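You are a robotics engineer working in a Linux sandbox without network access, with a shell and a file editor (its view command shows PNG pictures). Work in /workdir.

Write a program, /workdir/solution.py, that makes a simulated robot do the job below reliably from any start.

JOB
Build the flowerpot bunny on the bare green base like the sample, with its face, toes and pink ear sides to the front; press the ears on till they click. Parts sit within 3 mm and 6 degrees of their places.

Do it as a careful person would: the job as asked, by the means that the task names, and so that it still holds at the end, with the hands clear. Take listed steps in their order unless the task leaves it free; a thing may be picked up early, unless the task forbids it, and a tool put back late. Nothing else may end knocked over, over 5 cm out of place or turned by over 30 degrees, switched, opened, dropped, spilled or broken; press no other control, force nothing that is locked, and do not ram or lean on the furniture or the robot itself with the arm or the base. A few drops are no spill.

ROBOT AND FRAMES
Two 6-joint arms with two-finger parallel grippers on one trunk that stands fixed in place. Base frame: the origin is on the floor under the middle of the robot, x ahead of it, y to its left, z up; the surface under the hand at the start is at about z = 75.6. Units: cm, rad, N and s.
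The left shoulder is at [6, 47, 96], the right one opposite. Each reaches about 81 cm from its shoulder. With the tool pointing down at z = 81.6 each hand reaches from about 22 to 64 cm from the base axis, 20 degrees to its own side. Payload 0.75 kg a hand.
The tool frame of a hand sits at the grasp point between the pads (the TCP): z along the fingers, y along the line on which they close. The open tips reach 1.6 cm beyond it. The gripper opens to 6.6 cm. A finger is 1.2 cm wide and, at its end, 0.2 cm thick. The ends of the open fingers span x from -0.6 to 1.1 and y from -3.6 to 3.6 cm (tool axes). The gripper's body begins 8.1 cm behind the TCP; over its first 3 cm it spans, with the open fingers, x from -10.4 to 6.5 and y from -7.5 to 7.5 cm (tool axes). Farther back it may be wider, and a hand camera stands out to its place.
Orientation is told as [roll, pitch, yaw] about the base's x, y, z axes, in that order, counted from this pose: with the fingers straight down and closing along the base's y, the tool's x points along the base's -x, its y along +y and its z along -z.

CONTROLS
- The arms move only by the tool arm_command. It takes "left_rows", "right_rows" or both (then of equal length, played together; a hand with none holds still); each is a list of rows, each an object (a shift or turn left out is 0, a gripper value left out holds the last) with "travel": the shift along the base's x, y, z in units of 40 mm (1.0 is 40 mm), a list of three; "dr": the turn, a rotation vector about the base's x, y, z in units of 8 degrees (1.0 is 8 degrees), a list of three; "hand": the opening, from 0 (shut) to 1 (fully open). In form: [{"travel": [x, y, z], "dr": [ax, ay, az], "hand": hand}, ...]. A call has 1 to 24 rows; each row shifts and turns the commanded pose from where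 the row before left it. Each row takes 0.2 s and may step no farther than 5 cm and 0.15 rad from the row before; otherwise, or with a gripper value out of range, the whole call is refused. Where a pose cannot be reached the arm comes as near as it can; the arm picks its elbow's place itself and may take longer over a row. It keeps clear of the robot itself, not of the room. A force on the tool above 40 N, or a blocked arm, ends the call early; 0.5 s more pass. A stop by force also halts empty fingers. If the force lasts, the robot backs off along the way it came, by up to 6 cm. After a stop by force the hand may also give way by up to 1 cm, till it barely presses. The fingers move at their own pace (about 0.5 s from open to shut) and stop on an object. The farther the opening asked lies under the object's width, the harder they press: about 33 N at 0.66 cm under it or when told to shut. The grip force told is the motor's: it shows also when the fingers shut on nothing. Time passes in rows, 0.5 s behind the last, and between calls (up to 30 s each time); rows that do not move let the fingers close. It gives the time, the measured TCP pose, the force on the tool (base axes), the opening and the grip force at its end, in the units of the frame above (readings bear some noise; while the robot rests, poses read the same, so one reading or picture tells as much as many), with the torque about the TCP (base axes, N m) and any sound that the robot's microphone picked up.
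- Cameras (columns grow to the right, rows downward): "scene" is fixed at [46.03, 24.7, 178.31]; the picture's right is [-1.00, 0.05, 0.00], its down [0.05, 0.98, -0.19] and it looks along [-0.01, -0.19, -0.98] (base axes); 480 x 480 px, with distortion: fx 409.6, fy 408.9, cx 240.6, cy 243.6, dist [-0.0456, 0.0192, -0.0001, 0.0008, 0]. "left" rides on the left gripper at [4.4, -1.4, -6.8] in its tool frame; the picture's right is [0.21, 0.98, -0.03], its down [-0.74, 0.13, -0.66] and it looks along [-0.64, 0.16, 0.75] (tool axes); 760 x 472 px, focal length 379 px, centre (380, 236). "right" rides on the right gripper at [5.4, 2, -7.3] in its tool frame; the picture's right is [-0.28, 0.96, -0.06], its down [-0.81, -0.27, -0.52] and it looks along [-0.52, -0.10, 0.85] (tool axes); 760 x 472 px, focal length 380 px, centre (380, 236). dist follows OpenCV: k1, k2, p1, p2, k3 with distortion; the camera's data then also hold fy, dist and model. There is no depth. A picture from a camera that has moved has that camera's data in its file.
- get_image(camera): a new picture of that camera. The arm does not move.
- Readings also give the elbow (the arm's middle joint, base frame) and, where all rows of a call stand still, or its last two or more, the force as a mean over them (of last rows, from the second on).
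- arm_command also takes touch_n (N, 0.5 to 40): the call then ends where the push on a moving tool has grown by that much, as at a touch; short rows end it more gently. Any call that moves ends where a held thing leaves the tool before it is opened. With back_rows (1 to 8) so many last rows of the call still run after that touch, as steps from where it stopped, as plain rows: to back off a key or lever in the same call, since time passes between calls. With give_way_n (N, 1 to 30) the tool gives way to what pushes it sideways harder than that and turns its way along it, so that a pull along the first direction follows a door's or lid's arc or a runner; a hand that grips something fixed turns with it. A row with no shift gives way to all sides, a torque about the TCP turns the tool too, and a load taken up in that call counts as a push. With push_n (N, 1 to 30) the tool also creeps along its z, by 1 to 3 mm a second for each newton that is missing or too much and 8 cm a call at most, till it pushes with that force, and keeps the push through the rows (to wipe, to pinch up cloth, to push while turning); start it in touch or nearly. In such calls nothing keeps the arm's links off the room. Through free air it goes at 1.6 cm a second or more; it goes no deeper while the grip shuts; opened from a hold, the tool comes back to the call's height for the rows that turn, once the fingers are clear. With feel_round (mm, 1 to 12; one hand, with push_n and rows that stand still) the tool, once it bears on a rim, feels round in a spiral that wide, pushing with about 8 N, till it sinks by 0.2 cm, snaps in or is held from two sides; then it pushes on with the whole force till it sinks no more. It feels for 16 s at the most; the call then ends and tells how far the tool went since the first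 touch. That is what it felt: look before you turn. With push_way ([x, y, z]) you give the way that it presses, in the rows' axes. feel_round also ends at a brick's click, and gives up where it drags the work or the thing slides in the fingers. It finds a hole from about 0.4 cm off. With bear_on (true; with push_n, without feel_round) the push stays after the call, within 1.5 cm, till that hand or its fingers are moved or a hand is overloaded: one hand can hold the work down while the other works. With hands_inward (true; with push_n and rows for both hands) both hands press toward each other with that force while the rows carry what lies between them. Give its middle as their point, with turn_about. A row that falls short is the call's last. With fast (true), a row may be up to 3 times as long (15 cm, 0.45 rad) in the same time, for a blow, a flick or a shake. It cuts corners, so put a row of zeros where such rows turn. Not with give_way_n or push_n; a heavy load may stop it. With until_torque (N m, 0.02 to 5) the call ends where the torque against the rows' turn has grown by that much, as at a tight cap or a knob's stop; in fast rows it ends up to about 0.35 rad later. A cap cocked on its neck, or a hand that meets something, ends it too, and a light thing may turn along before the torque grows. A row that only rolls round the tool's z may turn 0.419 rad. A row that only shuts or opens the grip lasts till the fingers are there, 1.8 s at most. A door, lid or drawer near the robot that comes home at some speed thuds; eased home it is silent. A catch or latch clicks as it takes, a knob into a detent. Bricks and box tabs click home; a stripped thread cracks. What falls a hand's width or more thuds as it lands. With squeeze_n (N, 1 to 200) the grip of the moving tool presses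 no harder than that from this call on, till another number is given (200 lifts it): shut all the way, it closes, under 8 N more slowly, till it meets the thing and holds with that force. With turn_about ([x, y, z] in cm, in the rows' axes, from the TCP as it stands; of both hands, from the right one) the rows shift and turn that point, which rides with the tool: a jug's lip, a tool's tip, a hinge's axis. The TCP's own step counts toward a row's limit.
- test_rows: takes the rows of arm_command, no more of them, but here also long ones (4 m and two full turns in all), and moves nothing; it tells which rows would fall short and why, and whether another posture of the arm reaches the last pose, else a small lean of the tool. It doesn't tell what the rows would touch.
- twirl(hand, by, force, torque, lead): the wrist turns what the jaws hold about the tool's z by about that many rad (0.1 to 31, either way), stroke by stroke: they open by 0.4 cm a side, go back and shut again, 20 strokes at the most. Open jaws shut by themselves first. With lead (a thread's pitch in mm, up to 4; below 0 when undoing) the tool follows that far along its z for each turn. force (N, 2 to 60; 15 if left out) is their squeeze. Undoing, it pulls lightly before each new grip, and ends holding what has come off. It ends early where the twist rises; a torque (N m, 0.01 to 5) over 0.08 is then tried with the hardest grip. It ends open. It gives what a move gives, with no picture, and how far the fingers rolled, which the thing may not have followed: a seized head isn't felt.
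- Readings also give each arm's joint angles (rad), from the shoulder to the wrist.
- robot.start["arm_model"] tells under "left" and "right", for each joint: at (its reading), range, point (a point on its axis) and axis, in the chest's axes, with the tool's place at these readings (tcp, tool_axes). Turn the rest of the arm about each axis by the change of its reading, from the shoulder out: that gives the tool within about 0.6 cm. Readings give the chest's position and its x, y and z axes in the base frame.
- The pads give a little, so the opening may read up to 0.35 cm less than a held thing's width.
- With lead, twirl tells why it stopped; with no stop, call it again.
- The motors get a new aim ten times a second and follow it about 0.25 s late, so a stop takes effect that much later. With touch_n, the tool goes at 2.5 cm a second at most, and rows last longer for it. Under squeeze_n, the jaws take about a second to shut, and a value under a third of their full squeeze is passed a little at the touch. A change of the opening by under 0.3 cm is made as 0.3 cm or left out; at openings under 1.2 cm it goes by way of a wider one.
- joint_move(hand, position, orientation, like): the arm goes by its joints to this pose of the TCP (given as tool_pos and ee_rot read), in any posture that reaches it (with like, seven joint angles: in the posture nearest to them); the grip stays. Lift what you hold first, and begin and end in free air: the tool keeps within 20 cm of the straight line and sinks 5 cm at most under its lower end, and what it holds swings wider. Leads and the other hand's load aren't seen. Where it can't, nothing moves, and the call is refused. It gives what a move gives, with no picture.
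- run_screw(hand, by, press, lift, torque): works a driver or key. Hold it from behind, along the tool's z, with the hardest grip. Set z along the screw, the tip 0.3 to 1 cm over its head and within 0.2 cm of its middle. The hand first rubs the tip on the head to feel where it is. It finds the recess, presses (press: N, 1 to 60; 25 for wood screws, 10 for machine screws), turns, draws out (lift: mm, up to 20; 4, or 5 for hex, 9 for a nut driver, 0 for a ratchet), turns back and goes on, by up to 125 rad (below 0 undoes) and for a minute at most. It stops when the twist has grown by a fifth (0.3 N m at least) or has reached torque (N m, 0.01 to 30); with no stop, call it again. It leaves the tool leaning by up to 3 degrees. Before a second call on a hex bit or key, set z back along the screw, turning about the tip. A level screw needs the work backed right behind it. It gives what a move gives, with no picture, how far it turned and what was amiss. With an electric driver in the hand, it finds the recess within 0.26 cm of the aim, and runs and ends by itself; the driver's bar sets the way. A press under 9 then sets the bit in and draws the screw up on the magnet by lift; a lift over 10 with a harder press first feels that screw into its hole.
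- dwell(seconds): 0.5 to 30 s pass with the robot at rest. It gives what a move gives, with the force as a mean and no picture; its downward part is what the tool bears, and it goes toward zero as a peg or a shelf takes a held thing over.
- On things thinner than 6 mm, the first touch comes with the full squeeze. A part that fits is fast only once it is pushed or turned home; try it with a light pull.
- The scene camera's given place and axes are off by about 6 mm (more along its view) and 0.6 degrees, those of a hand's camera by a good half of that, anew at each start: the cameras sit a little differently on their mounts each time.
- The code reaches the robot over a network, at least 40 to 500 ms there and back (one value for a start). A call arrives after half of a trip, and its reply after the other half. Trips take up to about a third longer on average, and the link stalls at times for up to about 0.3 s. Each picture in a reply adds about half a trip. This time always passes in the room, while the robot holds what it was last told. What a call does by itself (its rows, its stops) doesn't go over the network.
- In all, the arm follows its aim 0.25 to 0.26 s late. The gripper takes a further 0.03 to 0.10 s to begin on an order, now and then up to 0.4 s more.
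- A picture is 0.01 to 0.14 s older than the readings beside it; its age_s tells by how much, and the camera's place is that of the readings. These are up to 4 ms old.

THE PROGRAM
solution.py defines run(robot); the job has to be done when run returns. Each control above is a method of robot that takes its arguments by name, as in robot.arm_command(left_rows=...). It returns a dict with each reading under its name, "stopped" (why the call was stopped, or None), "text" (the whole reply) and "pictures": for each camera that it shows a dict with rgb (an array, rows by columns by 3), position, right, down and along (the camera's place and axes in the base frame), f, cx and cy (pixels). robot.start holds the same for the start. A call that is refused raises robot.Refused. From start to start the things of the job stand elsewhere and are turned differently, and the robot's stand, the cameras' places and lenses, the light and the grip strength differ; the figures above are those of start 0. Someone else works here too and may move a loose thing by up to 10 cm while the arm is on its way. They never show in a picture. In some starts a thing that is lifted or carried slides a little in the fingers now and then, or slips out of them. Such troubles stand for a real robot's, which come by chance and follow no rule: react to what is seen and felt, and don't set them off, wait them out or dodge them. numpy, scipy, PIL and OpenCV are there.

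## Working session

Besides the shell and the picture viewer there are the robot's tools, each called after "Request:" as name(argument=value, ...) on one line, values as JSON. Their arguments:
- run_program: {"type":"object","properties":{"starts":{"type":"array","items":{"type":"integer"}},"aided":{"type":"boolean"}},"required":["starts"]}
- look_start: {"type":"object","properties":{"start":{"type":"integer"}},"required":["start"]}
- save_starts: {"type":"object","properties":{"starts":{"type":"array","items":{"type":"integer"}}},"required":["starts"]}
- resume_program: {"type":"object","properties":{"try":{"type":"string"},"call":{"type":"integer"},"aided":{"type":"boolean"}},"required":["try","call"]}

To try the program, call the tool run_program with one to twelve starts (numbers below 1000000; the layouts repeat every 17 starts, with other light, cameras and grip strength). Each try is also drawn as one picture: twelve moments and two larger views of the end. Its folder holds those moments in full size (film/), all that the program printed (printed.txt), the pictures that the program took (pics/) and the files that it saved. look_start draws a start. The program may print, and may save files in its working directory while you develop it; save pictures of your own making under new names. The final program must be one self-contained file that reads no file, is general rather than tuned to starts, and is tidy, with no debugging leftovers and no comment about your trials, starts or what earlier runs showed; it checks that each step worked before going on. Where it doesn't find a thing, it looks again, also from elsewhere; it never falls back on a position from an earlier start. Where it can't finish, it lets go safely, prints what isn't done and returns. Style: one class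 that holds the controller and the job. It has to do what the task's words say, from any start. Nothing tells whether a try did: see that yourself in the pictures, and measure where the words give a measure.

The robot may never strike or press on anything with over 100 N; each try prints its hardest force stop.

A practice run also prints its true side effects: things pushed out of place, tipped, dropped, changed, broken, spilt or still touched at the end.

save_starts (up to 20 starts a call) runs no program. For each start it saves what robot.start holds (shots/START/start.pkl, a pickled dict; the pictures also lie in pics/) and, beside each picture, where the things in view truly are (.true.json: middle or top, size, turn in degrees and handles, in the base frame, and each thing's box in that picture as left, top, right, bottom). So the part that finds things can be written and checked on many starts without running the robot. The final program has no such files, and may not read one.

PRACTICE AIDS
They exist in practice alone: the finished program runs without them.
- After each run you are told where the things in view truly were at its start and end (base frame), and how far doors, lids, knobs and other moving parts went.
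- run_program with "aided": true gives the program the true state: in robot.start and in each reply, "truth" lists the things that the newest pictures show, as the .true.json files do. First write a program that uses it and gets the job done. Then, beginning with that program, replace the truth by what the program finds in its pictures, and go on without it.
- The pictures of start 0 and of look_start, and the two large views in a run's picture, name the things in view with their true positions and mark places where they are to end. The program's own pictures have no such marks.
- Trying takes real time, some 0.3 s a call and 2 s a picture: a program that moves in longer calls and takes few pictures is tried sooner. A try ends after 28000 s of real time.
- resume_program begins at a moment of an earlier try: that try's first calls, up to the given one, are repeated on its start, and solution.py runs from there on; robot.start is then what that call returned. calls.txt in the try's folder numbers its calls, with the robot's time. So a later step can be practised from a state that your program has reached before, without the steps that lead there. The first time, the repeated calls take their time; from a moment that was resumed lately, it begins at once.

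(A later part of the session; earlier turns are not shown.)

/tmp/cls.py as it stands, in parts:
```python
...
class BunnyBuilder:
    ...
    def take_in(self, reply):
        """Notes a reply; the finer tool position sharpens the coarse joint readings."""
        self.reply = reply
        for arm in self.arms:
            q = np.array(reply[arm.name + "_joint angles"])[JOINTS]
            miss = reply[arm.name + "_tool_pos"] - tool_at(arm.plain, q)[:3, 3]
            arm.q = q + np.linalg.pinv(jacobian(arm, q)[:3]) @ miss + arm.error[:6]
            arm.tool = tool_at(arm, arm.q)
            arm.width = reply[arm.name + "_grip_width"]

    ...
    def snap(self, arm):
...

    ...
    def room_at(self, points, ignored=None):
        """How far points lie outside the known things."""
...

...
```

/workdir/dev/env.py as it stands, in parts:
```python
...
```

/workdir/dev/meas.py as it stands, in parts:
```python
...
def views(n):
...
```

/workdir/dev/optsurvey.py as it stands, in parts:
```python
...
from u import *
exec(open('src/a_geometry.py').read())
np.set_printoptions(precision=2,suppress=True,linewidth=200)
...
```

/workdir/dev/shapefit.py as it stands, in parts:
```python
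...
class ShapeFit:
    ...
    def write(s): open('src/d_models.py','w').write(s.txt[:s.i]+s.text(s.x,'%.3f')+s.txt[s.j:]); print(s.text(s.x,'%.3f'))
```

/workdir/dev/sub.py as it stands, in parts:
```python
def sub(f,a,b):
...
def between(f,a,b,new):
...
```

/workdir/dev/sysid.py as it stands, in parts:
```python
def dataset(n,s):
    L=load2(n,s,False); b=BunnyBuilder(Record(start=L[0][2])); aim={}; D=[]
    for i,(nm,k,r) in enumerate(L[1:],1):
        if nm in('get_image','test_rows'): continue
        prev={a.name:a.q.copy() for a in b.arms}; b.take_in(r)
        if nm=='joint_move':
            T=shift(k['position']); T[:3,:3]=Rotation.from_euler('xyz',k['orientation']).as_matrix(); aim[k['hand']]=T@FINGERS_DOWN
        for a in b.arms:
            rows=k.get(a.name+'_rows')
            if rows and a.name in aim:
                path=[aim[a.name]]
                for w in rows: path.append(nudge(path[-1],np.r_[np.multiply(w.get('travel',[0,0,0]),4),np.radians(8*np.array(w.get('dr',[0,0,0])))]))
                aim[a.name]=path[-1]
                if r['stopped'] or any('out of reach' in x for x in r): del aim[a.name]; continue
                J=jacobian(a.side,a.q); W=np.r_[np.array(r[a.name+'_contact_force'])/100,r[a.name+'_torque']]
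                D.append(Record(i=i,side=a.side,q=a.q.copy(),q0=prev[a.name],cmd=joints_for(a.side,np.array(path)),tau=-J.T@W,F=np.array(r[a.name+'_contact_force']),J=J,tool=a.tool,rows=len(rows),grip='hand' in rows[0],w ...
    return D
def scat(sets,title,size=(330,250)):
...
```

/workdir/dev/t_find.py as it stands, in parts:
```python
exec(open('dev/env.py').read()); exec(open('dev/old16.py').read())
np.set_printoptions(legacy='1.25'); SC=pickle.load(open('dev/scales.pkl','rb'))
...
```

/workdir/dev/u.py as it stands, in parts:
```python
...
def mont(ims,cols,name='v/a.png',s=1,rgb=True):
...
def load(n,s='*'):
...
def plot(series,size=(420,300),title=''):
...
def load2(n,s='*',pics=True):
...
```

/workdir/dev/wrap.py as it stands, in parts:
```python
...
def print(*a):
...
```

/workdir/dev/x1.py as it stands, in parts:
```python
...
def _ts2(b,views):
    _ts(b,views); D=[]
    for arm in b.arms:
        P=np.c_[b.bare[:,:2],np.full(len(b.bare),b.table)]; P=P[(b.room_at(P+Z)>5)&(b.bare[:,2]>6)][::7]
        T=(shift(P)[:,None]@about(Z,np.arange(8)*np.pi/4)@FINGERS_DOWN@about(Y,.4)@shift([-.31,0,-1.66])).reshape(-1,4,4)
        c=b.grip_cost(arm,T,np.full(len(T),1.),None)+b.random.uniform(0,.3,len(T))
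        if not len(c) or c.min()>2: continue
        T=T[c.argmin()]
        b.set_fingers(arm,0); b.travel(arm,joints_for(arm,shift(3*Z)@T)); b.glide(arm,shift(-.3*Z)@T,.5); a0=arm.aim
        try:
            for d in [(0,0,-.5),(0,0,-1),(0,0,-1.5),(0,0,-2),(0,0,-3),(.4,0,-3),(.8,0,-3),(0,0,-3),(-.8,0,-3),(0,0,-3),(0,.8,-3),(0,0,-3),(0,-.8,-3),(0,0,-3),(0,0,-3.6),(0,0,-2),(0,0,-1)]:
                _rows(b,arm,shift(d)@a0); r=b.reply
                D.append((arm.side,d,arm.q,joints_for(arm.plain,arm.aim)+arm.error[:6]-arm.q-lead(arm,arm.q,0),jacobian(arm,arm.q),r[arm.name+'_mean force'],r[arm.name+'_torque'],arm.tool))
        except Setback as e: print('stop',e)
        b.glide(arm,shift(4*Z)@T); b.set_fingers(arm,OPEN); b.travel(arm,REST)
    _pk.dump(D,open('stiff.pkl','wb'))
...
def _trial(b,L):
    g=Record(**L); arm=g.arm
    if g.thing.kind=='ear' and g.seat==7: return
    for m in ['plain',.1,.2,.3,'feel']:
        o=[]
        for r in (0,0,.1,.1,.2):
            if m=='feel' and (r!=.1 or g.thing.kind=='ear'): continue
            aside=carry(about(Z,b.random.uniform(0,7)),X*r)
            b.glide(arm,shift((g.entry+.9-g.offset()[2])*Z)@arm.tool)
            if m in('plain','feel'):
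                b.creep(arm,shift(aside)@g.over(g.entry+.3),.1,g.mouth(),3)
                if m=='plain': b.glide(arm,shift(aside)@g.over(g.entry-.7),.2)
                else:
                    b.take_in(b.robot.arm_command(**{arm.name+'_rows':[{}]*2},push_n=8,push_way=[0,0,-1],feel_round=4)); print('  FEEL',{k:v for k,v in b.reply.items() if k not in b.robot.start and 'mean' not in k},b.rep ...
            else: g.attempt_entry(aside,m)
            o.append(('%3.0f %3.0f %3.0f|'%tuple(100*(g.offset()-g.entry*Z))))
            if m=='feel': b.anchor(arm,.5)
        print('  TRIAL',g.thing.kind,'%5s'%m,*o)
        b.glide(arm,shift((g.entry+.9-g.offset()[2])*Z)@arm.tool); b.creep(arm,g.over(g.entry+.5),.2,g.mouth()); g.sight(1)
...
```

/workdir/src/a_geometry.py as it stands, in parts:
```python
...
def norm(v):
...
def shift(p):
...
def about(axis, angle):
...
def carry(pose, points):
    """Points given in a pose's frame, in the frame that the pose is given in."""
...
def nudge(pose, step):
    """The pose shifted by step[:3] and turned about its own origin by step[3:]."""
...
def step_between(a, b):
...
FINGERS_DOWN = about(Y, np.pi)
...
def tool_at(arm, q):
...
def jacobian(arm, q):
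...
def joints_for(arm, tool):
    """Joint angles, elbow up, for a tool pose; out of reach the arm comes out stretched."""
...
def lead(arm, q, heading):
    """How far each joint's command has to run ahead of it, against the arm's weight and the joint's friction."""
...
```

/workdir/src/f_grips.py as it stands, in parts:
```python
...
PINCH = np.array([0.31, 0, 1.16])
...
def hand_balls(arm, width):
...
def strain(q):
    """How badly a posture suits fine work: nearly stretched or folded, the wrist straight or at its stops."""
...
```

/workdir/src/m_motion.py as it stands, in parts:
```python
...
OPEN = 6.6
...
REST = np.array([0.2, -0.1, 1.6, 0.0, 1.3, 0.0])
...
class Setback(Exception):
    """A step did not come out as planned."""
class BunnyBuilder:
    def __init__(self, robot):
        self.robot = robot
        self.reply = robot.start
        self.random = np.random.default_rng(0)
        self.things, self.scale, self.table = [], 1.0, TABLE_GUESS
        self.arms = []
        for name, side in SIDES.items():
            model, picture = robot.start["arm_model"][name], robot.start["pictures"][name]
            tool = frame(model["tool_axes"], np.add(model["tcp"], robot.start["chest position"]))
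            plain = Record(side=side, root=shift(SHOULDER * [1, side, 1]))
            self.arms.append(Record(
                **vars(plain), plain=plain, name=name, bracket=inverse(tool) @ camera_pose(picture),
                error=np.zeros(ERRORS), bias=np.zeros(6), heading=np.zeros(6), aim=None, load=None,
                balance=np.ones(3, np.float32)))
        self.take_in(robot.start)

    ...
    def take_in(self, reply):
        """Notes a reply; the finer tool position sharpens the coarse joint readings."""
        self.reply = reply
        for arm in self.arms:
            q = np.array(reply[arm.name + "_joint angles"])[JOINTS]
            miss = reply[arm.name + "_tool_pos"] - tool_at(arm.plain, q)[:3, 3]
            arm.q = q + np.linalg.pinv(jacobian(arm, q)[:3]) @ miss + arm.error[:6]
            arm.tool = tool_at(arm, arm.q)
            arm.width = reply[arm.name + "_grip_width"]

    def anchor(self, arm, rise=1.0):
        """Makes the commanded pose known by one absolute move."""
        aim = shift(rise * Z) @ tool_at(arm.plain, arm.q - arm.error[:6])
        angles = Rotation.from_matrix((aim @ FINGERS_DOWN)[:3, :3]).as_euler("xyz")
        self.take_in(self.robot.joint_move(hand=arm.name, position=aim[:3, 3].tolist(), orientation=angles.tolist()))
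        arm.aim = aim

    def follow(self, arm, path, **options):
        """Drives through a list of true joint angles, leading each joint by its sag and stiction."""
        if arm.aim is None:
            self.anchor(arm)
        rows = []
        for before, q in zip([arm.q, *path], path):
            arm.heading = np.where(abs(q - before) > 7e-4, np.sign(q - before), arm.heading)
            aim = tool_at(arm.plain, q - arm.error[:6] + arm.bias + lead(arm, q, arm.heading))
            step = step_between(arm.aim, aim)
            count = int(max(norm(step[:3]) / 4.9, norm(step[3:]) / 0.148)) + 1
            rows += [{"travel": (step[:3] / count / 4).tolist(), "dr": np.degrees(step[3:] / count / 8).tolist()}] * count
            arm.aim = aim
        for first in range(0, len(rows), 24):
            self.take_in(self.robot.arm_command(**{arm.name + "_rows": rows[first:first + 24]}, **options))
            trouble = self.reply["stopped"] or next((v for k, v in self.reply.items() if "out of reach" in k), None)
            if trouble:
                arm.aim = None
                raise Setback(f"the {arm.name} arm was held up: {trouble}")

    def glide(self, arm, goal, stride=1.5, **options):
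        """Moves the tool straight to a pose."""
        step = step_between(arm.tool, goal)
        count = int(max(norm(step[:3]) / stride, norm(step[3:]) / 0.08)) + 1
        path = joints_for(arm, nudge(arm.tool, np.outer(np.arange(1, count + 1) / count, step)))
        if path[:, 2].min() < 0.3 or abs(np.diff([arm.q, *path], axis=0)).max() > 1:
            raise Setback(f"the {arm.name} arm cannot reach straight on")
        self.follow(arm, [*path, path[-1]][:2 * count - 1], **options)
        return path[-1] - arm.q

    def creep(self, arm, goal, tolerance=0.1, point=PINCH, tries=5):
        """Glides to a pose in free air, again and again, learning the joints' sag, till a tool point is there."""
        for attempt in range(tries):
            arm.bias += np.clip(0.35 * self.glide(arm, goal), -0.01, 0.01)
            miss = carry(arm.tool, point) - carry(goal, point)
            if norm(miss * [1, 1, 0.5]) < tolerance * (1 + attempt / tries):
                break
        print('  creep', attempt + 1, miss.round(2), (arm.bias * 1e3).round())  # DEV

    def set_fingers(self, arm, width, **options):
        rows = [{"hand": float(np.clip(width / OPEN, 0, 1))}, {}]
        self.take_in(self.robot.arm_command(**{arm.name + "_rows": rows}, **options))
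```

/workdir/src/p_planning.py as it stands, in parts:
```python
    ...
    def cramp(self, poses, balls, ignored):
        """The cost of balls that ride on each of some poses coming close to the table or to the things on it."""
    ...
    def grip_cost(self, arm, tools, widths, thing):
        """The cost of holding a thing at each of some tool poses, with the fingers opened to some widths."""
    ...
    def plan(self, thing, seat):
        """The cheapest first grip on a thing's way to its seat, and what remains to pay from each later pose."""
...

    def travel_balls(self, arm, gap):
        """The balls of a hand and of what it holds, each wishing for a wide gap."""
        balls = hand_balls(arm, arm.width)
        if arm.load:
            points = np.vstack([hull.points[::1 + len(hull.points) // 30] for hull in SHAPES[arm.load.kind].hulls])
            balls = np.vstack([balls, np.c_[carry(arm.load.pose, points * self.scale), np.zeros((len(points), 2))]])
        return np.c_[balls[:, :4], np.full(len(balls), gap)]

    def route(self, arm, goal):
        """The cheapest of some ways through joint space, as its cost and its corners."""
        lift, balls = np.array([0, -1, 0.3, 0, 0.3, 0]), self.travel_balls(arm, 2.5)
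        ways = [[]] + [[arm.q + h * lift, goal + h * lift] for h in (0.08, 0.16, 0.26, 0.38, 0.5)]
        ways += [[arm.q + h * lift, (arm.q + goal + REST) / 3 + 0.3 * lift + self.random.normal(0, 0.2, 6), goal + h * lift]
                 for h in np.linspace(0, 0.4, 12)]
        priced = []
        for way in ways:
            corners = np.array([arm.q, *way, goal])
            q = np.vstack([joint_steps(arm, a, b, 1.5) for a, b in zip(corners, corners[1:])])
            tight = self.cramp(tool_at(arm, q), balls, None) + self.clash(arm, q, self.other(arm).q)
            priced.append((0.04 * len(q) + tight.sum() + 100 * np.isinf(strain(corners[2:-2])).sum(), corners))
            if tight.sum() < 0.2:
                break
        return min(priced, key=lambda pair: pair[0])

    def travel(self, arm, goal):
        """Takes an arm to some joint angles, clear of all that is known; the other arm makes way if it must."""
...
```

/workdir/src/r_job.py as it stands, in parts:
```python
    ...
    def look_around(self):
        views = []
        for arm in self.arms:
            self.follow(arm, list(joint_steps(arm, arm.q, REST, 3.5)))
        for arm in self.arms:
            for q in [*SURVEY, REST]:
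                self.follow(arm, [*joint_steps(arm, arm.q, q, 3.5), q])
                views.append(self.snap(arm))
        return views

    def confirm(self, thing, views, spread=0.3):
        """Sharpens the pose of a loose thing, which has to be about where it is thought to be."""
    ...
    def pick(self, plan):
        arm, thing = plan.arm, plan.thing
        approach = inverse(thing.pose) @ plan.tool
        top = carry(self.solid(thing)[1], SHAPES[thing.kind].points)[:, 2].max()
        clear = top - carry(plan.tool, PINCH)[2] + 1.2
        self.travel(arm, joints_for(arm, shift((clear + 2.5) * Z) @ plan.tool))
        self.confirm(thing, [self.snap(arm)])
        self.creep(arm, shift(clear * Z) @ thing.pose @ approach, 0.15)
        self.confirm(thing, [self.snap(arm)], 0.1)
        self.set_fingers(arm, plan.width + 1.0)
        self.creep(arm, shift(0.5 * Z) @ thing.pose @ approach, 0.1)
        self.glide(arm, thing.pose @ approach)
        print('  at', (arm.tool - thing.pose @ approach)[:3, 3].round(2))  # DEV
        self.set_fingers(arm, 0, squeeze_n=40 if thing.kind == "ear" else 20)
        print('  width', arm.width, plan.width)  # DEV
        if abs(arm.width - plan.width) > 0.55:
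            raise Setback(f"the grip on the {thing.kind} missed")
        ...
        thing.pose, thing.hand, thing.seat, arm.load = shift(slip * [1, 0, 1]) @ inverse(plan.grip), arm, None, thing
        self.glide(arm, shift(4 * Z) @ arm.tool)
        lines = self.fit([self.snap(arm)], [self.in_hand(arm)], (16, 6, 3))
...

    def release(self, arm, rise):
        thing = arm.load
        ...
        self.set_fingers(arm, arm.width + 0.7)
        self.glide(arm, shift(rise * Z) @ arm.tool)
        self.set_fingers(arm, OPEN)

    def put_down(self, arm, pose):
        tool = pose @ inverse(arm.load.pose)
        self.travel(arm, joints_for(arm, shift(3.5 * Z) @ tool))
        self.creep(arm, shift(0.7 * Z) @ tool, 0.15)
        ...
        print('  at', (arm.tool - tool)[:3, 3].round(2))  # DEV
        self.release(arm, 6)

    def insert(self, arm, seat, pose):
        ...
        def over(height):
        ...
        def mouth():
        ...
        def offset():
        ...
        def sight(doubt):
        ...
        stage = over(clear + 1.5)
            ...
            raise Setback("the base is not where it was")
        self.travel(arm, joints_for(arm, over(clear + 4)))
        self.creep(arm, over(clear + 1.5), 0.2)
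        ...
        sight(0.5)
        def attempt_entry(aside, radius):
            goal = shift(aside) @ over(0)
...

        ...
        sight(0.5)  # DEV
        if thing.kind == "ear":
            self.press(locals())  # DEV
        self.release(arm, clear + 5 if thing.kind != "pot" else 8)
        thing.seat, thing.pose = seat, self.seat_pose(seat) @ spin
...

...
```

View /workdir/v/a.png

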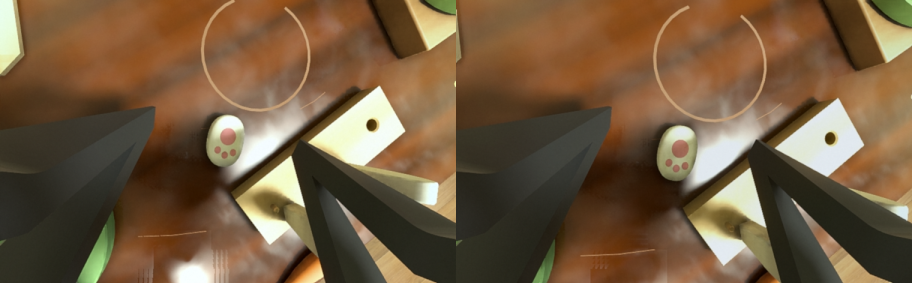

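```bash
cd /workdir && cat > /tmp/e.py <<'EOF'
exec(open('/workdir/dev/sub.py').read())
between('m_motion.py','    def creep(','    def set_fingers','''    def creep(self, arm, goal, tolerance=0.12, point=PINCH):
        """Glides to a pose in free air, a few times if need be, learning the joints' sag, till a tool point is there."""
        for attempt in range(4):
            lag = self.glide(arm, goal)
            miss = norm((carry(arm.tool, point) - carry(goal, point)) * [1, 1, 0.5])
            if miss > 0.45:
                raise Setback(f"something is in the {arm.name} hand's way")
            arm.bias = np.clip(arm.bias + 0.3 * lag, -0.01, 0.01)
            if miss < tolerance * (1 + attempt / 4):
                break
        print('  creep', attempt + 1, miss.round(2), (arm.bias * 1e3).round())  # DEV

    def wiggle(self, arm, goal, height, radius):
        """Lowers the tool from a height onto a pose in a widening spiral, so that a part finds its peg or hole."""
        share = np.linspace(0, 1, 21)
        offsets = carry(about(Z, 5 * np.pi * share + self.random.uniform(0, 2 * np.pi)), radius * X)
        offsets *= np.r_[0.3 + 0.7 * share[:-1], 0][:, None]
        self.follow(arm, list(joints_for(arm, shift(offsets + np.outer(height * (1 - share ** 0.6), Z)) @ goal)))

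''')
between('p_planning.py','    def travel_balls','        if arm.load:','''    def travel_balls(self, arm, gap, width=None):
        """The balls of a hand and of what it holds, each wishing for a wide gap."""
        balls = hand_balls(arm, width or arm.width)
''')
sub('p_planning.py','    def route(self','''    def above(self, arm, tool, least, width=None):
        """A tool pose raised, by some least height, till the hand and its load are in the open."""
        heights = least + np.arange(0, 10, 0.5)
        tools = shift(np.outer(heights, Z)) @ tool
        cost = self.cramp(tools, self.travel_balls(arm, 1.6, width), None) + 0.05 * heights
        return tools[np.argmin(cost + np.minimum(0.1 * strain(joints_for(arm, tools)), 1e3))]

    def route(self''')
f='r_job.py'
between(f,'        self.travel(arm, joints_for(arm, shift((clear + 2.5)','        self.creep(arm, shift(0.5 * Z)','''        self.travel(arm, joints_for(arm, self.above(arm, plan.tool, clear + 2)))
        self.confirm(thing, [self.snap(arm)])
        self.set_fingers(arm, plan.width + 1.0)
        self.creep(arm, shift(clear * Z) @ thing.pose @ approach, 0.15)
        self.confirm(thing, [self.snap(arm)], 0.1)
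''')
sub(f,'self.glide(arm, shift(4 * Z) @ arm.tool)','self.glide(arm, self.above(arm, arm.tool, 3))')
sub(f,'self.glide(arm, shift(rise * Z) @ arm.tool)','self.glide(arm, self.above(arm, arm.tool, 4, OPEN))')
sub(f,'def release(self, arm, rise)','def release(self, arm)')
sub(f,'self.release(arm, 6)','self.release(arm)')
sub(f,'self.release(arm, clear + 5 if thing.kind != "pot" else 8)','self.release(arm)')
sub(f,'joints_for(arm, shift(3.5 * Z) @ tool)','joints_for(arm, self.above(arm, tool, 3))')
sub(f,'joints_for(arm, over(clear + 4))','joints_for(arm, self.above(arm, over(clear), 3))')
between(f,'        def attempt_entry','        if thing.kind == "ear":','''        for radius in np.linspace(0.17, 0.3, 7):
            self.creep(arm, over(entry + 0.3), 0.08, mouth())
            self.wiggle(arm, over(entry - 0.7), 0.8, radius)
            print('  down', (offset() - entry * Z).round(2), self.reply[arm.name + '_contact_force'])  # DEV
            if offset()[2] < entry - 0.4:
                break
            sight(0.5)  # DEV
            self.glide(arm, shift(0.8 * Z) @ arm.tool)
            self.creep(arm, over(entry + 0.5), 0.2, mouth())
            sight(1.0)
        else:
            raise Setback(f"the {thing.kind} does not go on")
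        self.wiggle(arm, over(-0.4), offset()[2] + 0.4, 0.08)
        print('  home', offset().round(2), self.reply[arm.name + '_contact_force'])  # DEV
        sight(0.5)  # DEV
''')
s=open('/workdir/dev/x1.py').read()
s=s.replace("b.grip_cost(arm,T,","b.grip_cost(arm,shift(Z)@T,").replace("if g.thing.kind=='ear' and g.seat==7: return","return")
open('/workdir/dev/x1.py','w').write(s)
EOF
python3 /tmp/e.py; EXTRA=dev/x1.py python3 dev/mk.py
```

```text
(no output)
```

Request:
run_program(starts=[104,105,110], aided=true)

```text
start 104: the program ran to its end; ended at 359 s after 217 calls; force stops 1, the hardest at 40 N; side effects: none; picture: runs/018_start104/film.png
truly, at the start (base frame, cm): green plaster base middle [47.4, 1.7, 81.1], turned -108.0 degrees; wooden bunny paw middle [45.3, 14.2, 77.2], turned -131.0 degrees; wooden bunny paw middle [33.2, -6.7, 77.2], turned 171.0 degrees; flowered clay pot middle [44.9, 22.4, 79.0], turned 62.0 degrees; blue pleated ruff middle [37.8, 10.3, 76.9], turned -15.0 degrees; wooden bunny head middle [54.9, 17.2, 78.8], turned 139.0 degrees; wooden carrot ornament middle [47.4, -9.8, 77.1], turned 172.0 degrees; wooden bunny ear middle [41.9, -8.7, 80.8], turned -3.0 degrees; wooden bunny ear middle [38.8, -14.4, 80.8], turned 91.0 degrees; sample flowerpot bunny middle [42.4, -28.6, 86.0], turned -103.0 degrees; drying peg holder middle [39.4, -13.1, 77.6], turned -113.0 degrees; wooden gift tag middle [61.2, -1.3, 76.6], turned -45.0 degrees; ink pad middle [54.1, -13.1, 77.3], turned -103.0 degrees; rubber stamp middle [53.2, -27.5, 77.8], turned -92.0 degrees
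truly, at the end (base frame, cm): green plaster base middle [47.5, 1.5, 81.1], turned -107.0 degrees; wooden bunny paw middle [44.6, 3.9, 78.7], turned -106.0 degrees; wooden bunny paw middle [43.7, 1.0, 78.7], turned -105.0 degrees; flowered clay pot middle [45.2, 23.6, 79.0], turned 58.0 degrees; blue pleated ruff middle [37.8, 10.3, 76.9], turned -15.0 degrees; wooden bunny head middle [54.9, 17.2, 78.8], turned 139.0 degrees; wooden carrot ornament middle [45.5, -2.4, 80.0], turned 59.0 degrees; wooden bunny ear middle [41.9, -8.7, 80.8], turned -3.0 degrees; wooden bunny ear middle [38.8, -14.4, 80.8], turned 91.0 degrees; drying peg holder middle [39.4, -13.1, 77.6], turned -113.0 degrees; ink pad middle [54.1, -13.1, 77.3], turned -103.0 degrees; sample flowerpot bunny middle [42.4, -28.6, 86.0], turned -103.0 degrees; ink pad lid middle [61.3, -14.7, 76.7], turned to 180.0 degrees (shut 0.0, open 180.0); rubber stamp middle [53.2, -27.5, 77.8], turned -92.0 degrees; wooden gift tag middle [61.2, -1.3, 76.6], turned -45.0 degrees; soap pump middle [68.1, 8.6, 78.0], turned 84.0 degrees
truly, parts that move: soap pump plunger slides from 0 (shut) to 12 (open) mm: -0 at the start, -0 to -0 on the way, -0 at the end; ink pad lid turns from 0 (shut) to 180 (open) degrees: 180 at the start, 180 to 180 on the way, 180 at the end
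stop stopped in row 3 (left hand): the force on the tool passed its limit at 40 N (the readings are from after the stop); the commanded pose is now the measured one
ile "solution.py", line 1251, in insert
    self.travel(arm, joints_for(arm, self.above(arm, over(clear), 3)))
    ~~~~~~~~~~~^^^^^^^^^^^^^^^^^^^^^^^^^^^^^^^^^^^^^^^^^^^^^^^^^^^^^^^
  File "solution.py", line 1145, in travel
    self.follow(arm, [*np.vstack([joint_steps(arm, a, b, 2.5) for a, b in zip(corners, corners[1:])]), goal])
    ~~~~~~~~~~~^^^^^^^^^^^^^^^^^^^^^^^^^^^^^^^^^^^^^^^^^^^^^^^^^^^^^^^^^^^^^^^^^^^^^^^^^^^^^^^^^^^^^^^^^^^^^^
  File "solution.py", line 719, in follow
    raise Setback(f"the {arm.name} arm was held up: {trouble}")
<run_path>.Setback: the left arm was held up: stopped in row 5 (left hand): the held thing left the tool; the commanded pose is now the measured one

wall 390 cpu 66

start 105: the program ran to its end; ended at 270 s after 147 calls; force stops 2, the hardest at 44 N; side effects: pb paw1 is still touched; picture: runs/018_start105/film.png
truly, at the start (base frame, cm): green plaster base middle [46.1, -5.3, 81.4], turned -79.0 degrees; wooden bunny paw middle [41.8, -16.6, 77.3], turned 36.0 degrees; wooden bunny paw middle [58.1, 21.1, 77.3], turned -42.0 degrees; flowered clay pot middle [42.7, 13.3, 79.2], turned -62.0 degrees; blue pleated ruff middle [45.9, 23.8, 77.1], turned -148.0 degrees; wooden bunny head middle [52.7, 4.6, 79.0], turned -47.0 degrees; wooden carrot ornament middle [49.8, -17.0, 77.3], turned -88.0 degrees; wooden bunny ear middle [35.0, -8.6, 81.1], turned 45.0 degrees; wooden bunny ear middle [35.0, -16.9, 81.1], turned -64.0 degrees; drying peg holder middle [35.1, -14.3, 77.8], turned -97.0 degrees; sample flowerpot bunny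 middle [45.8, -36.5, 86.4], turned -94.0 degrees; wooden gift tag middle [60.8, -11.8, 76.8], turned -2.0 degrees; ink pad middle [60.4, -21.9, 77.4], turned -85.0 degrees; rubber stamp middle [56.3, -33.3, 77.8], turned -93.0 degrees; ink pad lid middle [67.6, -21.2, 76.9], turned to 180.0 degrees (shut 0.0, open 180.0); small paintbrush middle [69.2, -9.2, 77.0], turned -3.0 degrees
truly, at the end (base frame, cm): green plaster base middle [46.2, -5.2, 81.4], turned -79.0 degrees; wooden bunny paw middle [43.0, -7.4, 78.9], turned -80.0 degrees; wooden bunny paw middle [42.5, -4.7, 80.6], turned -79.0 degrees; flowered clay pot middle [42.7, 13.3, 79.2], turned -62.0 degrees; blue pleated ruff middle [45.9, 23.8, 77.1], turned -148.0 degrees; wooden bunny head middle [52.7, 4.6, 79.0], turned -47.0 degrees; wooden carrot ornament middle [49.8, -17.0, 77.3], turned -88.0 degrees; wooden bunny ear middle [35.0, -8.6, 81.1], turned 45.0 degrees; wooden bunny ear middle [35.0, -16.9, 81.1], turned -64.0 degrees; drying peg holder middle [35.1, -14.3, 77.8], turned -97.0 degrees; wooden gift tag middle [60.8, -11.8, 76.8], turned -2.0 degrees; sample flowerpot bunny middle [45.8, -36.5, 86.4], turned -94.0 degrees; ink pad middle [60.4, -21.9, 77.4], turned -85.0 degrees; rubber stamp middle [56.3, -33.3, 77.8], turned -93.0 degrees; small paintbrush middle [69.2, -9.2, 77.0], turned -3.0 degrees; soap pump middle [66.9, 2.0, 78.1], turned 85.0 degrees
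truly, parts that move: ink pad lid turns from 0 (shut) to 180 (open) degrees: 180 at the start, 180 to 180 on the way, 180 at the end; soap pump plunger slides from 0 (shut) to 12 (open) mm: -0 at the start, -0 to -0 on the way, -0 at the end
stop stopped in row 3 (left hand): the force on the tool passed its limit at 44 N (the readings are from after the stop); the commanded pose is now the measured one
stop stopped in row 3 (right hand): the force on the tool passed its limit at 40 N (the readings are from after the stop); the commanded pose is now the measured one
Traceback (most recent call last):
  File "solution.py", line 1347, in run
    b.work()
    ~~~~~~^^
  File "solution.py", line 1303, in work
    self.fill(seat)
    ~~~~~~~~~^^^^^^
  File "solution.py", line 1293, in fill
    return self.insert(plan.arm, seat, plan.poses[best])
           ~~~~~~~~~~~^^^^^^^^^^^^^^^^^^^^^^^^^^^^^^^^^^
  File "solution.py", line 1264, in insert
    self.creep(arm, over(entry + 0.5), 0.2, mouth())
    ~~~~~~~~~~^^^^^^^^^^^^^^^^^^^^^^^^^^^^^^^^^^^^^^
  File "solution.py", line 737, in creep
    raise Setback(f"something is in the {arm.name} hand's way")
<run_path>.Setback: something is in the left hand's way

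wall 279 cpu 52

start 110: the program ran to its end; ended at 177 s after 84 calls; force stops 2, the hardest at 44 N; side effects: none; picture: runs/018_start110/film.png
truly, at the start (base frame, cm): green plaster base middle [46.2, 5.1, 80.9], turned -87.0 degrees; wooden bunny paw middle [32.0, 30.6, 76.9], turned -70.0 degrees; wooden bunny paw middle [44.4, -8.0, 76.9], turned -129.0 degrees; flowered clay pot middle [42.4, 15.1, 78.7], turned -13.0 degrees; blue pleated ruff middle [35.0, 2.1, 76.7], turned -52.0 degrees; wooden bunny head middle [35.0, 10.4, 78.5], turned 127.0 degrees; wooden carrot ornament middle [33.1, -8.8, 76.9], turned 13.0 degrees; wooden bunny ear middle [38.3, -9.5, 80.6], turned -16.0 degrees; wooden bunny ear middle [39.0, -13.9, 80.6], turned -123.0 degrees; drying peg holder middle [39.9, -13.2, 77.3], turned -82.0 degrees; wooden gift tag middle [57.8, 0.9, 76.4], turned -24.0 degrees; sample flowerpot bunny middle [49.4, -28.3, 85.7], turned -85.0 degrees; soap pump middle [64.7, 13.4, 77.7], turned 97.0 degrees
truly, at the end (base frame, cm): green plaster base middle [46.2, 5.1, 80.9], turned -87.0 degrees; wooden bunny paw middle [32.0, 30.6, 76.9], turned -70.0 degrees; wooden bunny paw middle [44.4, -8.0, 76.9], turned -129.0 degrees; flowered clay pot middle [42.4, 15.1, 78.7], turned -13.0 degrees; blue pleated ruff middle [35.0, 2.1, 76.7], turned -52.0 degrees; wooden bunny head middle [35.0, 10.4, 78.5], turned 127.0 degrees; wooden carrot ornament middle [33.1, -8.8, 76.9], turned 13.0 degrees; wooden bunny ear middle [38.3, -9.5, 80.6], turned -16.0 degrees; wooden bunny ear middle [39.0, -13.9, 80.6], turned -123.0 degrees; sample flowerpot bunny middle [49.4, -28.3, 85.7], turned -85.0 degrees; rubber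 stamp middle [59.8, -23.4, 77.6], turned -119.0 degrees; wooden gift tag middle [57.8, 0.9, 76.4], turned -24.0 degrees; soap pump middle [64.7, 13.4, 77.7], turned 97.0 degrees; wooden stir stick middle [73.1, 27.3, 76.4], turned 162.0 degrees; drying peg holder middle [39.9, -13.2, 77.3], turned -82.0 degrees; wooden plaque middle [71.2, -28.2, 76.6], turned 98.0 degrees
truly, parts that move: soap pump plunger slides from 0 (shut) to 12 (open) mm: -0 at the start, -0 to -0 on the way, -0 at the end; ink pad lid turns from 0 (shut) to 180 (open) degrees: 180 at the start, 180 to 180 on the way, 180 at the end
stop stopped in row 4 (left hand): the force on the tool passed its limit at 40 N (the readings are from after the stop); the commanded pose is now the measured one
stop stopped in row 3 (right hand): the force on the tool passed its limit at 44 N (the readings are from after the stop); the commanded pose is now the measured one
Traceback (most recent call last):
  File "solution.py", line 1347, in run
    b.work()
    ~~~~~~^^
  File "solution.py", line 1303, in work
    self.fill(seat)
    ~~~~~~~~~^^^^^^
  File "solution.py", line 1287, in fill
    self.pick(plan)
    ~~~~~~~~~^^^^^^
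  File "solution.py", line 1190, in pick
    self.creep(arm, shift(clear * Z) @ thing.pose @ approach, 0.15)
    ~~~~~~~~~~^^^^^^^^^^^^^^^^^^^^^^^^^^^^^^^^^^^^^^^^^^^^^^^^^^^^^
  File "solution.py", line 737, in creep
    raise Setback(f"something is in the {arm.name} hand's way")
<run_path>.Setback: something is in the left hand's way

wall 195 cpu 54
```

```bash
cd /workdir && cat > /tmp/a.py <<'EOF'
exec(open('dev/env.py').read()); exec(open('dev/sysid.py').read())
S=[]
for s in (104,105,110):
    D=pickle.load(open(f'runs/018_start{s}/stiff.pkl','rb'))
    if s==104:
        print(D[-1][2])
        for sd,d,q,dq,J,F,M,T in D[-17:]: print(d,(dq*1e3).round(),F,M,(-J.T@np.r_[np.array(F)/100,M]).round(2))
    S.append((np.array([d[3] for d in D]),np.array([-d[4].T@np.r_[np.array(d[5])/100,d[6]] for d in D])))
    print(s,len(D),[round(np.polyfit(S[-1][0][:,j],S[-1][1][:,j],1)[0]) for j in range(6)])
mont([scat([(a[:,j]*1e3,t[:,j]) for a,t in S],'j%d'%j) for j in range(6)],3)
EOF
python3 /tmp/a.py; cat > dev/tail.py <<'EOF'
exec(open('dev/env.py').read())
n,s,a,b=map(int,sys.argv[1:5]); L=load2(n,s,False)
for i in range(a%len(L),min(len(L),b%len(L)+1)):
    nm,k,r=L[i]; h='left' if 'left_rows' in k or k.get('hand')=='left' else 'right'
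    if nm!='get_image': print(i,h[0],len(k.get(h+'_rows',[])),*[str(r[h+x]).replace(',','') for x in('_tool_pos','_contact_force','_joint angles','_grip_width')],r['stopped'] or '',r.get('heard',''))
EOF
python3 dev/tail.py 18 110 -6 -1;  python3 dev/tail.py 18 105 -8 -1; python3 dev/tail.py 18 104 -8 -1
```

```text
[0.034 0.623 1.716 0.553 0.871 1.224]
(0, 0, -0.5) [  3.  33. -13.  -4. -24.   1.] [-17.42, 3.1, 20.13] [0.07, 0.06, 0.04] [-0.27  5.65 -2.51  0.15 -3.65 -0.06]
(0, 0, -1) [  4.  43. -13.  -3. -34.   1.] [-22.55, 4.58, 27.8] [0.06, 0.07, 0.13] [-0.02  8.09 -2.86  0.1  -4.71 -0.15]
104 2 [147, 239, -7728, -304, 107, 180]
105 7 [59, 123, 8, 37, 117, 9]
110 6 [153, 75, 49, 91, 42, 20]
79 r 2 [48.67 -11.5 81.3] [6.6 7.6 -2.3] [0.815 0.888 0.0 1.028 -0.36 1.253 -1.393] 6.57  
80 r 23 [44.84 -38.57 109.91] [-6.0 -1.2 -3.6] [0.187 -0.105 0.0 1.604 0.058 1.283 0.01] 6.57  
81 l 15 [31.98 30.17 81.31] [1.4 0.7 2.3] [0.667 0.161 0.0 2.32 -0.26 0.59 1.312] 6.57  
83 l 2 [31.92 30.15 81.17] [1.7 -0.6 1.4] [0.667 0.164 0.0 2.32 -0.255 0.586 1.312] 3.27  
84 l 1 [32.1 30.12 79.4] [-0.2 -2.1 1.7] [0.658 0.218 0.0 2.33 -0.264 0.513 1.272] 3.27  
140 l 1 [42.03 -4.59 81.15] [4.0 -4.4 -3.7] [0.901 0.85 0.0 1.164 0.319 0.661 -0.653] 3.36  
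141 l 1 [41.99 -4.62 81.17] [4.4 -4.9 -4.4] [0.901 0.85 0.0 1.164 0.323 0.661 -0.66] 3.36  
142 l 1 [42.01 -4.63 81.19] [6.3 -6.7 -4.4] [0.901 0.85 0.0 1.164 0.323 0.661 -0.66] 3.36  
143 l 21 [42.15 -4.89 80.76] [6.7 -9.1 -2.6] [0.901 0.862 0.0 1.164 0.335 0.637 -0.674] 3.36  
146 l 1 [42.27 -5.03 81.77] [-0.2 0.9 -3.9] [0.901 0.848 0.0 1.155 0.328 0.651 -0.663] 3.36  
147 l 1 [42.04 -4.89 81.7] [7.0 -9.8 -3.8] [0.901 0.843 0.0 1.168 0.335 0.651 -0.672] 3.36  
210 l 3 [44.41 21.42 81.51] [1.2 -1.7 2.5] [0.768 0.466 0.0 1.892 -0.778 0.634 1.688] 5.59  
211 l 1 [44.39 21.4 81.02] [0.8 -1.2 3.0] [0.768 0.478 0.0 1.894 -0.789 0.623 1.7] 5.59  
212 l 2 [44.41 21.43 81.01] [1.2 -1.5 2.5] [0.768 0.478 0.0 1.894 -0.789 0.623 1.7] 4.78  
213 l 4 [44.36 21.53 84.0] [0.1 0.0 -4.9] [0.766 0.408 0.0 1.887 -0.723 0.679 1.609] 4.78  
215 r 8 [44.01 -9.58 93.71] [7.5 4.1 -2.3] [0.433 0.75 0.0 1.229 1.133 1.506 -0.585] 6.6  
217 l 18 [45.65 18.85 88.1] [1.0 -1.4 0.2] [0.766 0.375 0.0 1.763 -0.564 0.744 1.253] 0.0 stopped in row 5 (left hand): the held thing left the tool; the commanded pose is now the measured one 
```

```bash
cd /workdir && cat > /tmp/a.py <<'EOF'
exec(open('dev/env.py').read()); exec(open('dev/sysid.py').read().replace('jacobian(a.side','jacobian(a').replace('joints_for(a.side','joints_for(a').replace("if r['stopped'] or","if 'push_n' in k or r['stopped'] or").replace('i=i,','i=i,arm=a,'))
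ALL=[]
for r in [(17,104),(17,105),(17,110),(17,113),(18,104),(18,105),(18,110),(16,105)]:
    D=dataset(*r)
    for d in D: d.s=r[1]; d.r=r
    ALL+=[d for d in D if d.i<(420 if r==(17,105) else 212 if r==(17,110) else 999)]
pickle.dump(ALL,open('/tmp/all.pkl','wb'))
for s in (104,105,110,113):
  for side in (1,-1):
    D=[d for d in ALL if d.s==s and d.side==side and d.rows!=21 and not d.grip and norm(d.F)<18]; o=[]
    for j in range(6):
        E=[];H=[]
        for d in D:
            c=np.diff(d.cmd[:,j]); c=c[abs(c)>1e-5]; mv=d.q[j]-d.q0[j]
            if len(c) and abs(mv)>.003 and c[-1]*mv>0:
                E.append((d.cmd[-1]-d.q-lead(d.arm,d.q,0))[j]*1e3); H.append(np.sign(mv))
        E=np.array(E);H=np.array(H); a,b=np.median(E[H>0]),np.median(E[H<0]); o.append('%5.1f ±%4.1f (%3.1f)'%((a+b)/2,(a-b)/2,1.48*np.median(abs(E-np.where(H>0,a,b)))))
    print(s,'%2d %3d'%(side,len(D)),*o,sep=' |')
for d in [d for d in ALL if d.r==(18,110)][-3:]+[d for d in ALL if d.r==(18,105)][-6:]: print(d.i,((d.q-d.q0)*1e3).round(),((d.cmd[-1]-d.q-lead(d.arm,d.q,0))*1e3).round(),((lead(d.arm,d.q,1)-lead(d.arm,d.q,0))*1e3).round())
EOF
python3 /tmp/a.py
```

```text
104 | 1 207 | -1.3 ± 4.6 (2.1) | -0.8 ±14.5 (2.6) |  1.3 ± 7.2 (4.5) |  1.5 ± 0.5 (4.9) | -1.1 ± 1.4 (4.0) | -1.2 ± 3.8 (4.9)
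104 |-1  53 | -2.1 ± 4.0 (3.4) |  0.0 ± 9.8 (6.4) | -0.1 ± 9.2 (5.3) |  1.9 ± 3.2 (3.0) | -3.1 ± 4.3 (8.6) | -1.5 ± 6.9 (4.4)
105 | 1 347 |  0.1 ± 3.8 (2.1) |  1.9 ±12.7 (6.5) | -0.5 ± 8.0 (6.7) |  0.4 ± 1.4 (5.7) | -1.3 ± 1.5 (4.7) |  0.7 ± 4.7 (5.8)
105 |-1 280 | -0.3 ± 3.2 (2.4) |  2.0 ±12.9 (5.3) | -1.9 ± 6.5 (3.9) |  0.4 ± 0.8 (4.0) |  0.1 ± 2.1 (4.8) |  1.2 ± 4.3 (4.4)
110 | 1 141 |  0.1 ± 4.7 (4.0) |  1.7 ±14.0 (5.4) | -0.7 ± 6.9 (6.3) | -0.4 ± 0.5 (2.7) | -1.5 ± 0.7 (5.7) | -0.5 ± 4.9 (4.4)
110 |-1  37 | -1.6 ± 5.4 (2.6) | -2.0 ±11.5 (4.8) |  2.3 ± 8.5 (5.9) |  0.6 ± 2.9 (3.8) | -0.4 ± 1.0 (5.1) | -1.3 ± 5.2 (3.7)
113 | 1 193 | -0.2 ± 4.1 (1.9) |  1.0 ±15.1 (3.2) |  0.9 ± 7.2 (4.6) | -0.7 ± 2.8 (3.7) | -1.0 ± 1.6 (4.0) |  2.5 ± 5.4 (4.6)
113 |-1  36 |  1.3 ± 5.9 (2.8) |  4.1 ±11.0 (4.8) |  0.1 ±10.3 (4.3) |  0.6 ± 2.5 (4.9) | -2.3 ± 5.3 (8.2) |  6.2 ± 5.2 (6.1)
81 [ 460.  248.  724. -243. -702. 1225.] [  3. -16.  10. -22.  17.  17.] [4. 8. 8. 2. 2. 5.]
83 [-0.  4.  1.  5. -4.  0.] [  3. -20.  10. -27.  21.  17.] [4. 8. 8. 2. 2. 5.]
84 [-10.  55.   9.  -9. -74. -40.] [ -4. -17.  19. -32.   6.  21.] [4. 8. 8. 2. 2. 5.]
140 [-0.  1. -1. -2.  3.  5.] [  6. -29.  26.   3. -11.  14.] [ 4. 16.  8.  2.  2.  5.]
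141 [ 0. -0.  0.  4.  0. -7.] [  6. -29.  26.  -1. -15.  10.] [ 4. 16.  8.  2.  2.  5.]
142 [-0. -0. -0.  0. -0. -0.] [  6. -29.  26.  -3. -15.  22.] [ 4. 16.  8.  2.  2.  5.]
143 [  1.  11.  -1.  12. -24. -14.] [ -2. -23.  30.  -3. -10.  13.] [ 4. 16.  8.  2.  2.  5.]
146 [ -0. -14.  -8.  -7.  14.  11.] [ -3. -26.   8.  -0.  -7.  14.] [ 4. 16.  8.  2.  2.  5.]
147 [ 0. -5. 12.  7. -1. -9.] [ -4. -28.  33.  -0. -12.  13.] [ 4. 16.  8.  2.  2.  5.]
```

```bash
cd /workdir && cat > /tmp/a.py <<'EOF'
exec(open('dev/env.py').read()); exec(open('dev/sysid.py').read())
ALL=pickle.load(open('/tmp/all.pkl','rb')); ims=[]
for r,side in [((17,105),1),((18,105),1),((18,104),1),((17,113),1)]:
    D=[d for d in ALL if d.r==r and d.side==side and d.rows!=21 and norm(d.F)<18]
    E=np.array([step_between(tool_at(d.arm,d.q+lead(d.arm,d.q,np.sign(d.q-d.q0))),d.path[-1]) for d in D]); I=np.arange(len(D))
    ims+=[plot([(I,E[:,k]) for k in range(3)],(480,170),'%s pos'%(r,)),plot([(I,E[:,k]*1e3) for k in range(3,6)],(480,170),'rot')]
mont(ims,2)
EOF
python3 /tmp/a.py
```

```text
(no output)
```

View /workdir/v/a.png

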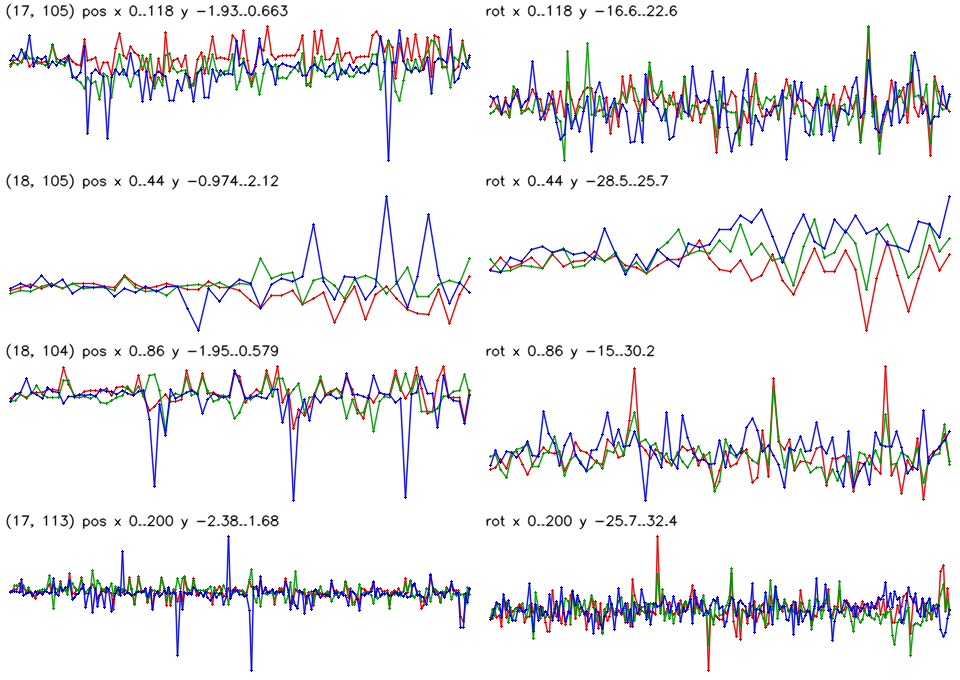

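```bash
cd /workdir && cat > /tmp/e.py <<'EOF'
exec(open('/workdir/dev/sub.py').read())
f='m_motion.py'
between(f,'    def anchor(','        for first in range','''    def follow(self, arm, path, brace=0, **options):
        """Drives through a list of true joint angles, leading each joint by its sag, its stiction and a brace."""
        if not arm.landings:
            arm.aim = shift(0.4 * Z) @ tool_at(arm.plain, arm.q - arm.error[:6])
            arm.landings = 1
        rows = []
        for before, q in zip([arm.q, *path], path):
            arm.heading = np.where(abs(q - before) > 7e-4, np.sign(q - before), arm.heading)
            aim = tool_at(arm.plain, q - arm.error[:6] + lead(arm, q, arm.heading) + brace)
            step = step_between(arm.aim, aim)
            count = int(max(norm(step[:3]) / 4.9, norm(step[3:]) / 0.148)) + 1
            rows += [{"travel": (step[:3] / count / 4).tolist(), "dr": np.degrees(step[3:] / count / 8).tolist()}] * count
            arm.aim = aim
''')
sub(f,'                arm.aim = None\n','                arm.landings = 0\n')
sub(f,'bias=np.zeros(6), heading=np.zeros(6), aim=None,','heading=np.zeros(6), aim=None, landings=0,')
sub(f,'    def glide(self','''    def land(self, arm):
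        """Corrects the belief about the commanded pose, which a stop resets, from where the arm rests in free air."""
        implied = tool_at(arm.plain, arm.q - arm.error[:6] + lead(arm, arm.q, arm.heading))
        arm.aim = nudge(arm.aim, step_between(arm.aim, implied) / min(arm.landings, 5))
        arm.landings += 1

    def glide(self''')
sub(f,'        return path[-1] - arm.q\n','')
between(f,'            lag = self.glide','    def wiggle','''            self.glide(arm, goal)
            miss = norm((carry(arm.tool, point) - carry(goal, point)) * [1, 1, 0.5])
            if miss > 0.4 and attempt:
                raise Setback(f"something is in the {arm.name} hand's way")
            self.land(arm)
            if miss < tolerance * (1 + attempt / 4):
                break
        print('  creep', attempt + 1, miss.round(2))  # DEV

''')
sub('p_planning.py','zip(corners, corners[1:])]), goal])\n','zip(corners, corners[1:])]), goal])\n        self.land(arm)\n')
sub('r_job.py','''            for arm in self.arms:
                self.anchor(arm, 3.0)
''','')
sub('r_job.py','''                views.append(self.snap(arm))
''','''                self.land(arm)
                views.append(self.snap(arm))
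''')
sub('a_geometry.py','SAG = ','STIFFNESS = np.array([150, 200, 200, 100, 140, 20]) * 100\nSAG = ')
EOF
python3 /tmp/e.py; ls runs/017_start113/ck*; cat > dev/x2.py <<'EOF'

def _w(b):
    D=[]
    for arm in b.arms: arm.landings=5
    for arm,lean in zip(b.arms*3,(.5,.5,.1,.1,.8,.8)):
        P=np.c_[b.bare[:,:2],np.full(len(b.bare),b.table)]; P=P[(b.room_at(P+Z)>5)&(b.bare[:,2]>6)][::7]
        T=(shift(P)[:,None]@about(Z,np.arange(8)*np.pi/4)@FINGERS_DOWN@about(Y,lean)@shift([-.31,0,-1.66])).reshape(-1,4,4)
        c=b.grip_cost(arm,shift(Z)@T,np.full(len(T),1.),None)+b.random.uniform(0,.6,len(T))
        if not len(c) or c.min()>3: continue
        T=T[c.argmin()]
        b.set_fingers(arm,0); b.travel(arm,joints_for(arm,shift(3*Z)@T)); b.glide(arm,shift(-.3*Z)@T,.5); q=arm.q
        try:
            for F in [(0,0,5),(0,0,10),(0,0,15),(0,0,20),(5,0,20),(-5,0,20),(0,5,20),(0,-5,20),(0,0,26),(0,0,10)]:
                b.follow(arm,[q,q,q],-jacobian(arm,q)[:3].T@F/STIFFNESS); r=b.reply
                D.append((arm.side,F,arm.q,joints_for(arm.plain,arm.aim)+arm.error[:6]-arm.q-lead(arm,arm.q,0),jacobian(arm,arm.q),r[arm.name+'_contact_force'],r[arm.name+'_torque'],arm.tool))
        except Setback as e: print('stop',e)
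        b.glide(arm,shift(4*Z)@T); b.set_fingers(arm,OPEN); b.travel(arm,REST)
    _pk.dump(D,open('stiff.pkl','wb'))
BunnyBuilder.work=_w
EOF
EXTRA=dev/x2.py python3 dev/mk.py 17 113 58
```

```text
runs/017_start113/ck_195.pkl
runs/017_start113/ck_332.pkl
runs/017_start113/ck_356.pkl
runs/017_start113/ck_58.pkl
```

Request:
resume_program(try="017_start113", call=58, aided=true)

```text
start 113: the program ran to its end; ended at 266 s after 101 calls; force stops 0; side effects: none; picture: runs/019_start113/film.png
truly, at the start (base frame, cm): green plaster base middle [50.4, 2.0, 79.9], turned -87.0 degrees; wooden bunny paw middle [38.3, 3.5, 75.8], turned -25.0 degrees; wooden bunny paw middle [55.8, 19.7, 75.8], turned -173.0 degrees; flowered clay pot middle [56.3, 13.3, 77.6], turned -63.0 degrees; blue pleated ruff middle [45.8, 36.5, 75.5], turned 178.0 degrees; wooden bunny head middle [41.9, 20.5, 77.4], turned 87.0 degrees; wooden carrot ornament middle [57.3, -16.7, 75.8], turned -13.0 degrees; wooden bunny ear middle [46.2, -11.5, 79.6], turned -64.0 degrees; wooden bunny ear middle [45.3, -14.6, 79.6], turned -157.0 degrees; drying peg holder middle [44.5, -15.8, 76.2], turned -96.0 degrees; sample flowerpot bunny middle [53.8, -29.4, 84.9], turned -82.0 degrees
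truly, at the end (base frame, cm): green plaster base middle [50.4, 2.0, 79.9], turned -87.0 degrees; wooden bunny paw middle [38.3, 3.5, 75.8], turned -25.0 degrees; wooden bunny paw middle [55.8, 19.7, 75.8], turned -173.0 degrees; flowered clay pot middle [56.3, 13.3, 77.6], turned -63.0 degrees; blue pleated ruff middle [45.8, 36.5, 75.5], turned 178.0 degrees; wooden bunny head middle [41.9, 20.5, 77.4], turned 87.0 degrees; wooden carrot ornament middle [57.3, -16.7, 75.8], turned -13.0 degrees; wooden bunny ear middle [46.2, -11.5, 79.6], turned -64.0 degrees; wooden bunny ear middle [45.3, -14.6, 79.6], turned -157.0 degrees; sample flowerpot bunny middle [53.8, -29.4, 84.9], turned -82.0 degrees; rubber stamp middle [63.7, -24.2, 76.4], turned -67.0 degrees; drying peg holder middle [44.5, -15.8, 76.2], turned -96.0 degrees
truly, parts that move: soap pump plunger slides from 0 (shut) to 12 (open) mm: -0 at the start, -0 to -0 on the way, -0 at the end; ink pad lid turns from 0 (shut) to 180 (open) degrees: 180 at the start, 180 to 180 on the way, 180 at the end; top drawer unit drawer slides from 0 (shut) to 455 (open) mm: 0 at the start, 0 to 0 on the way, 0 at the end
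wall 114 cpu 1
```

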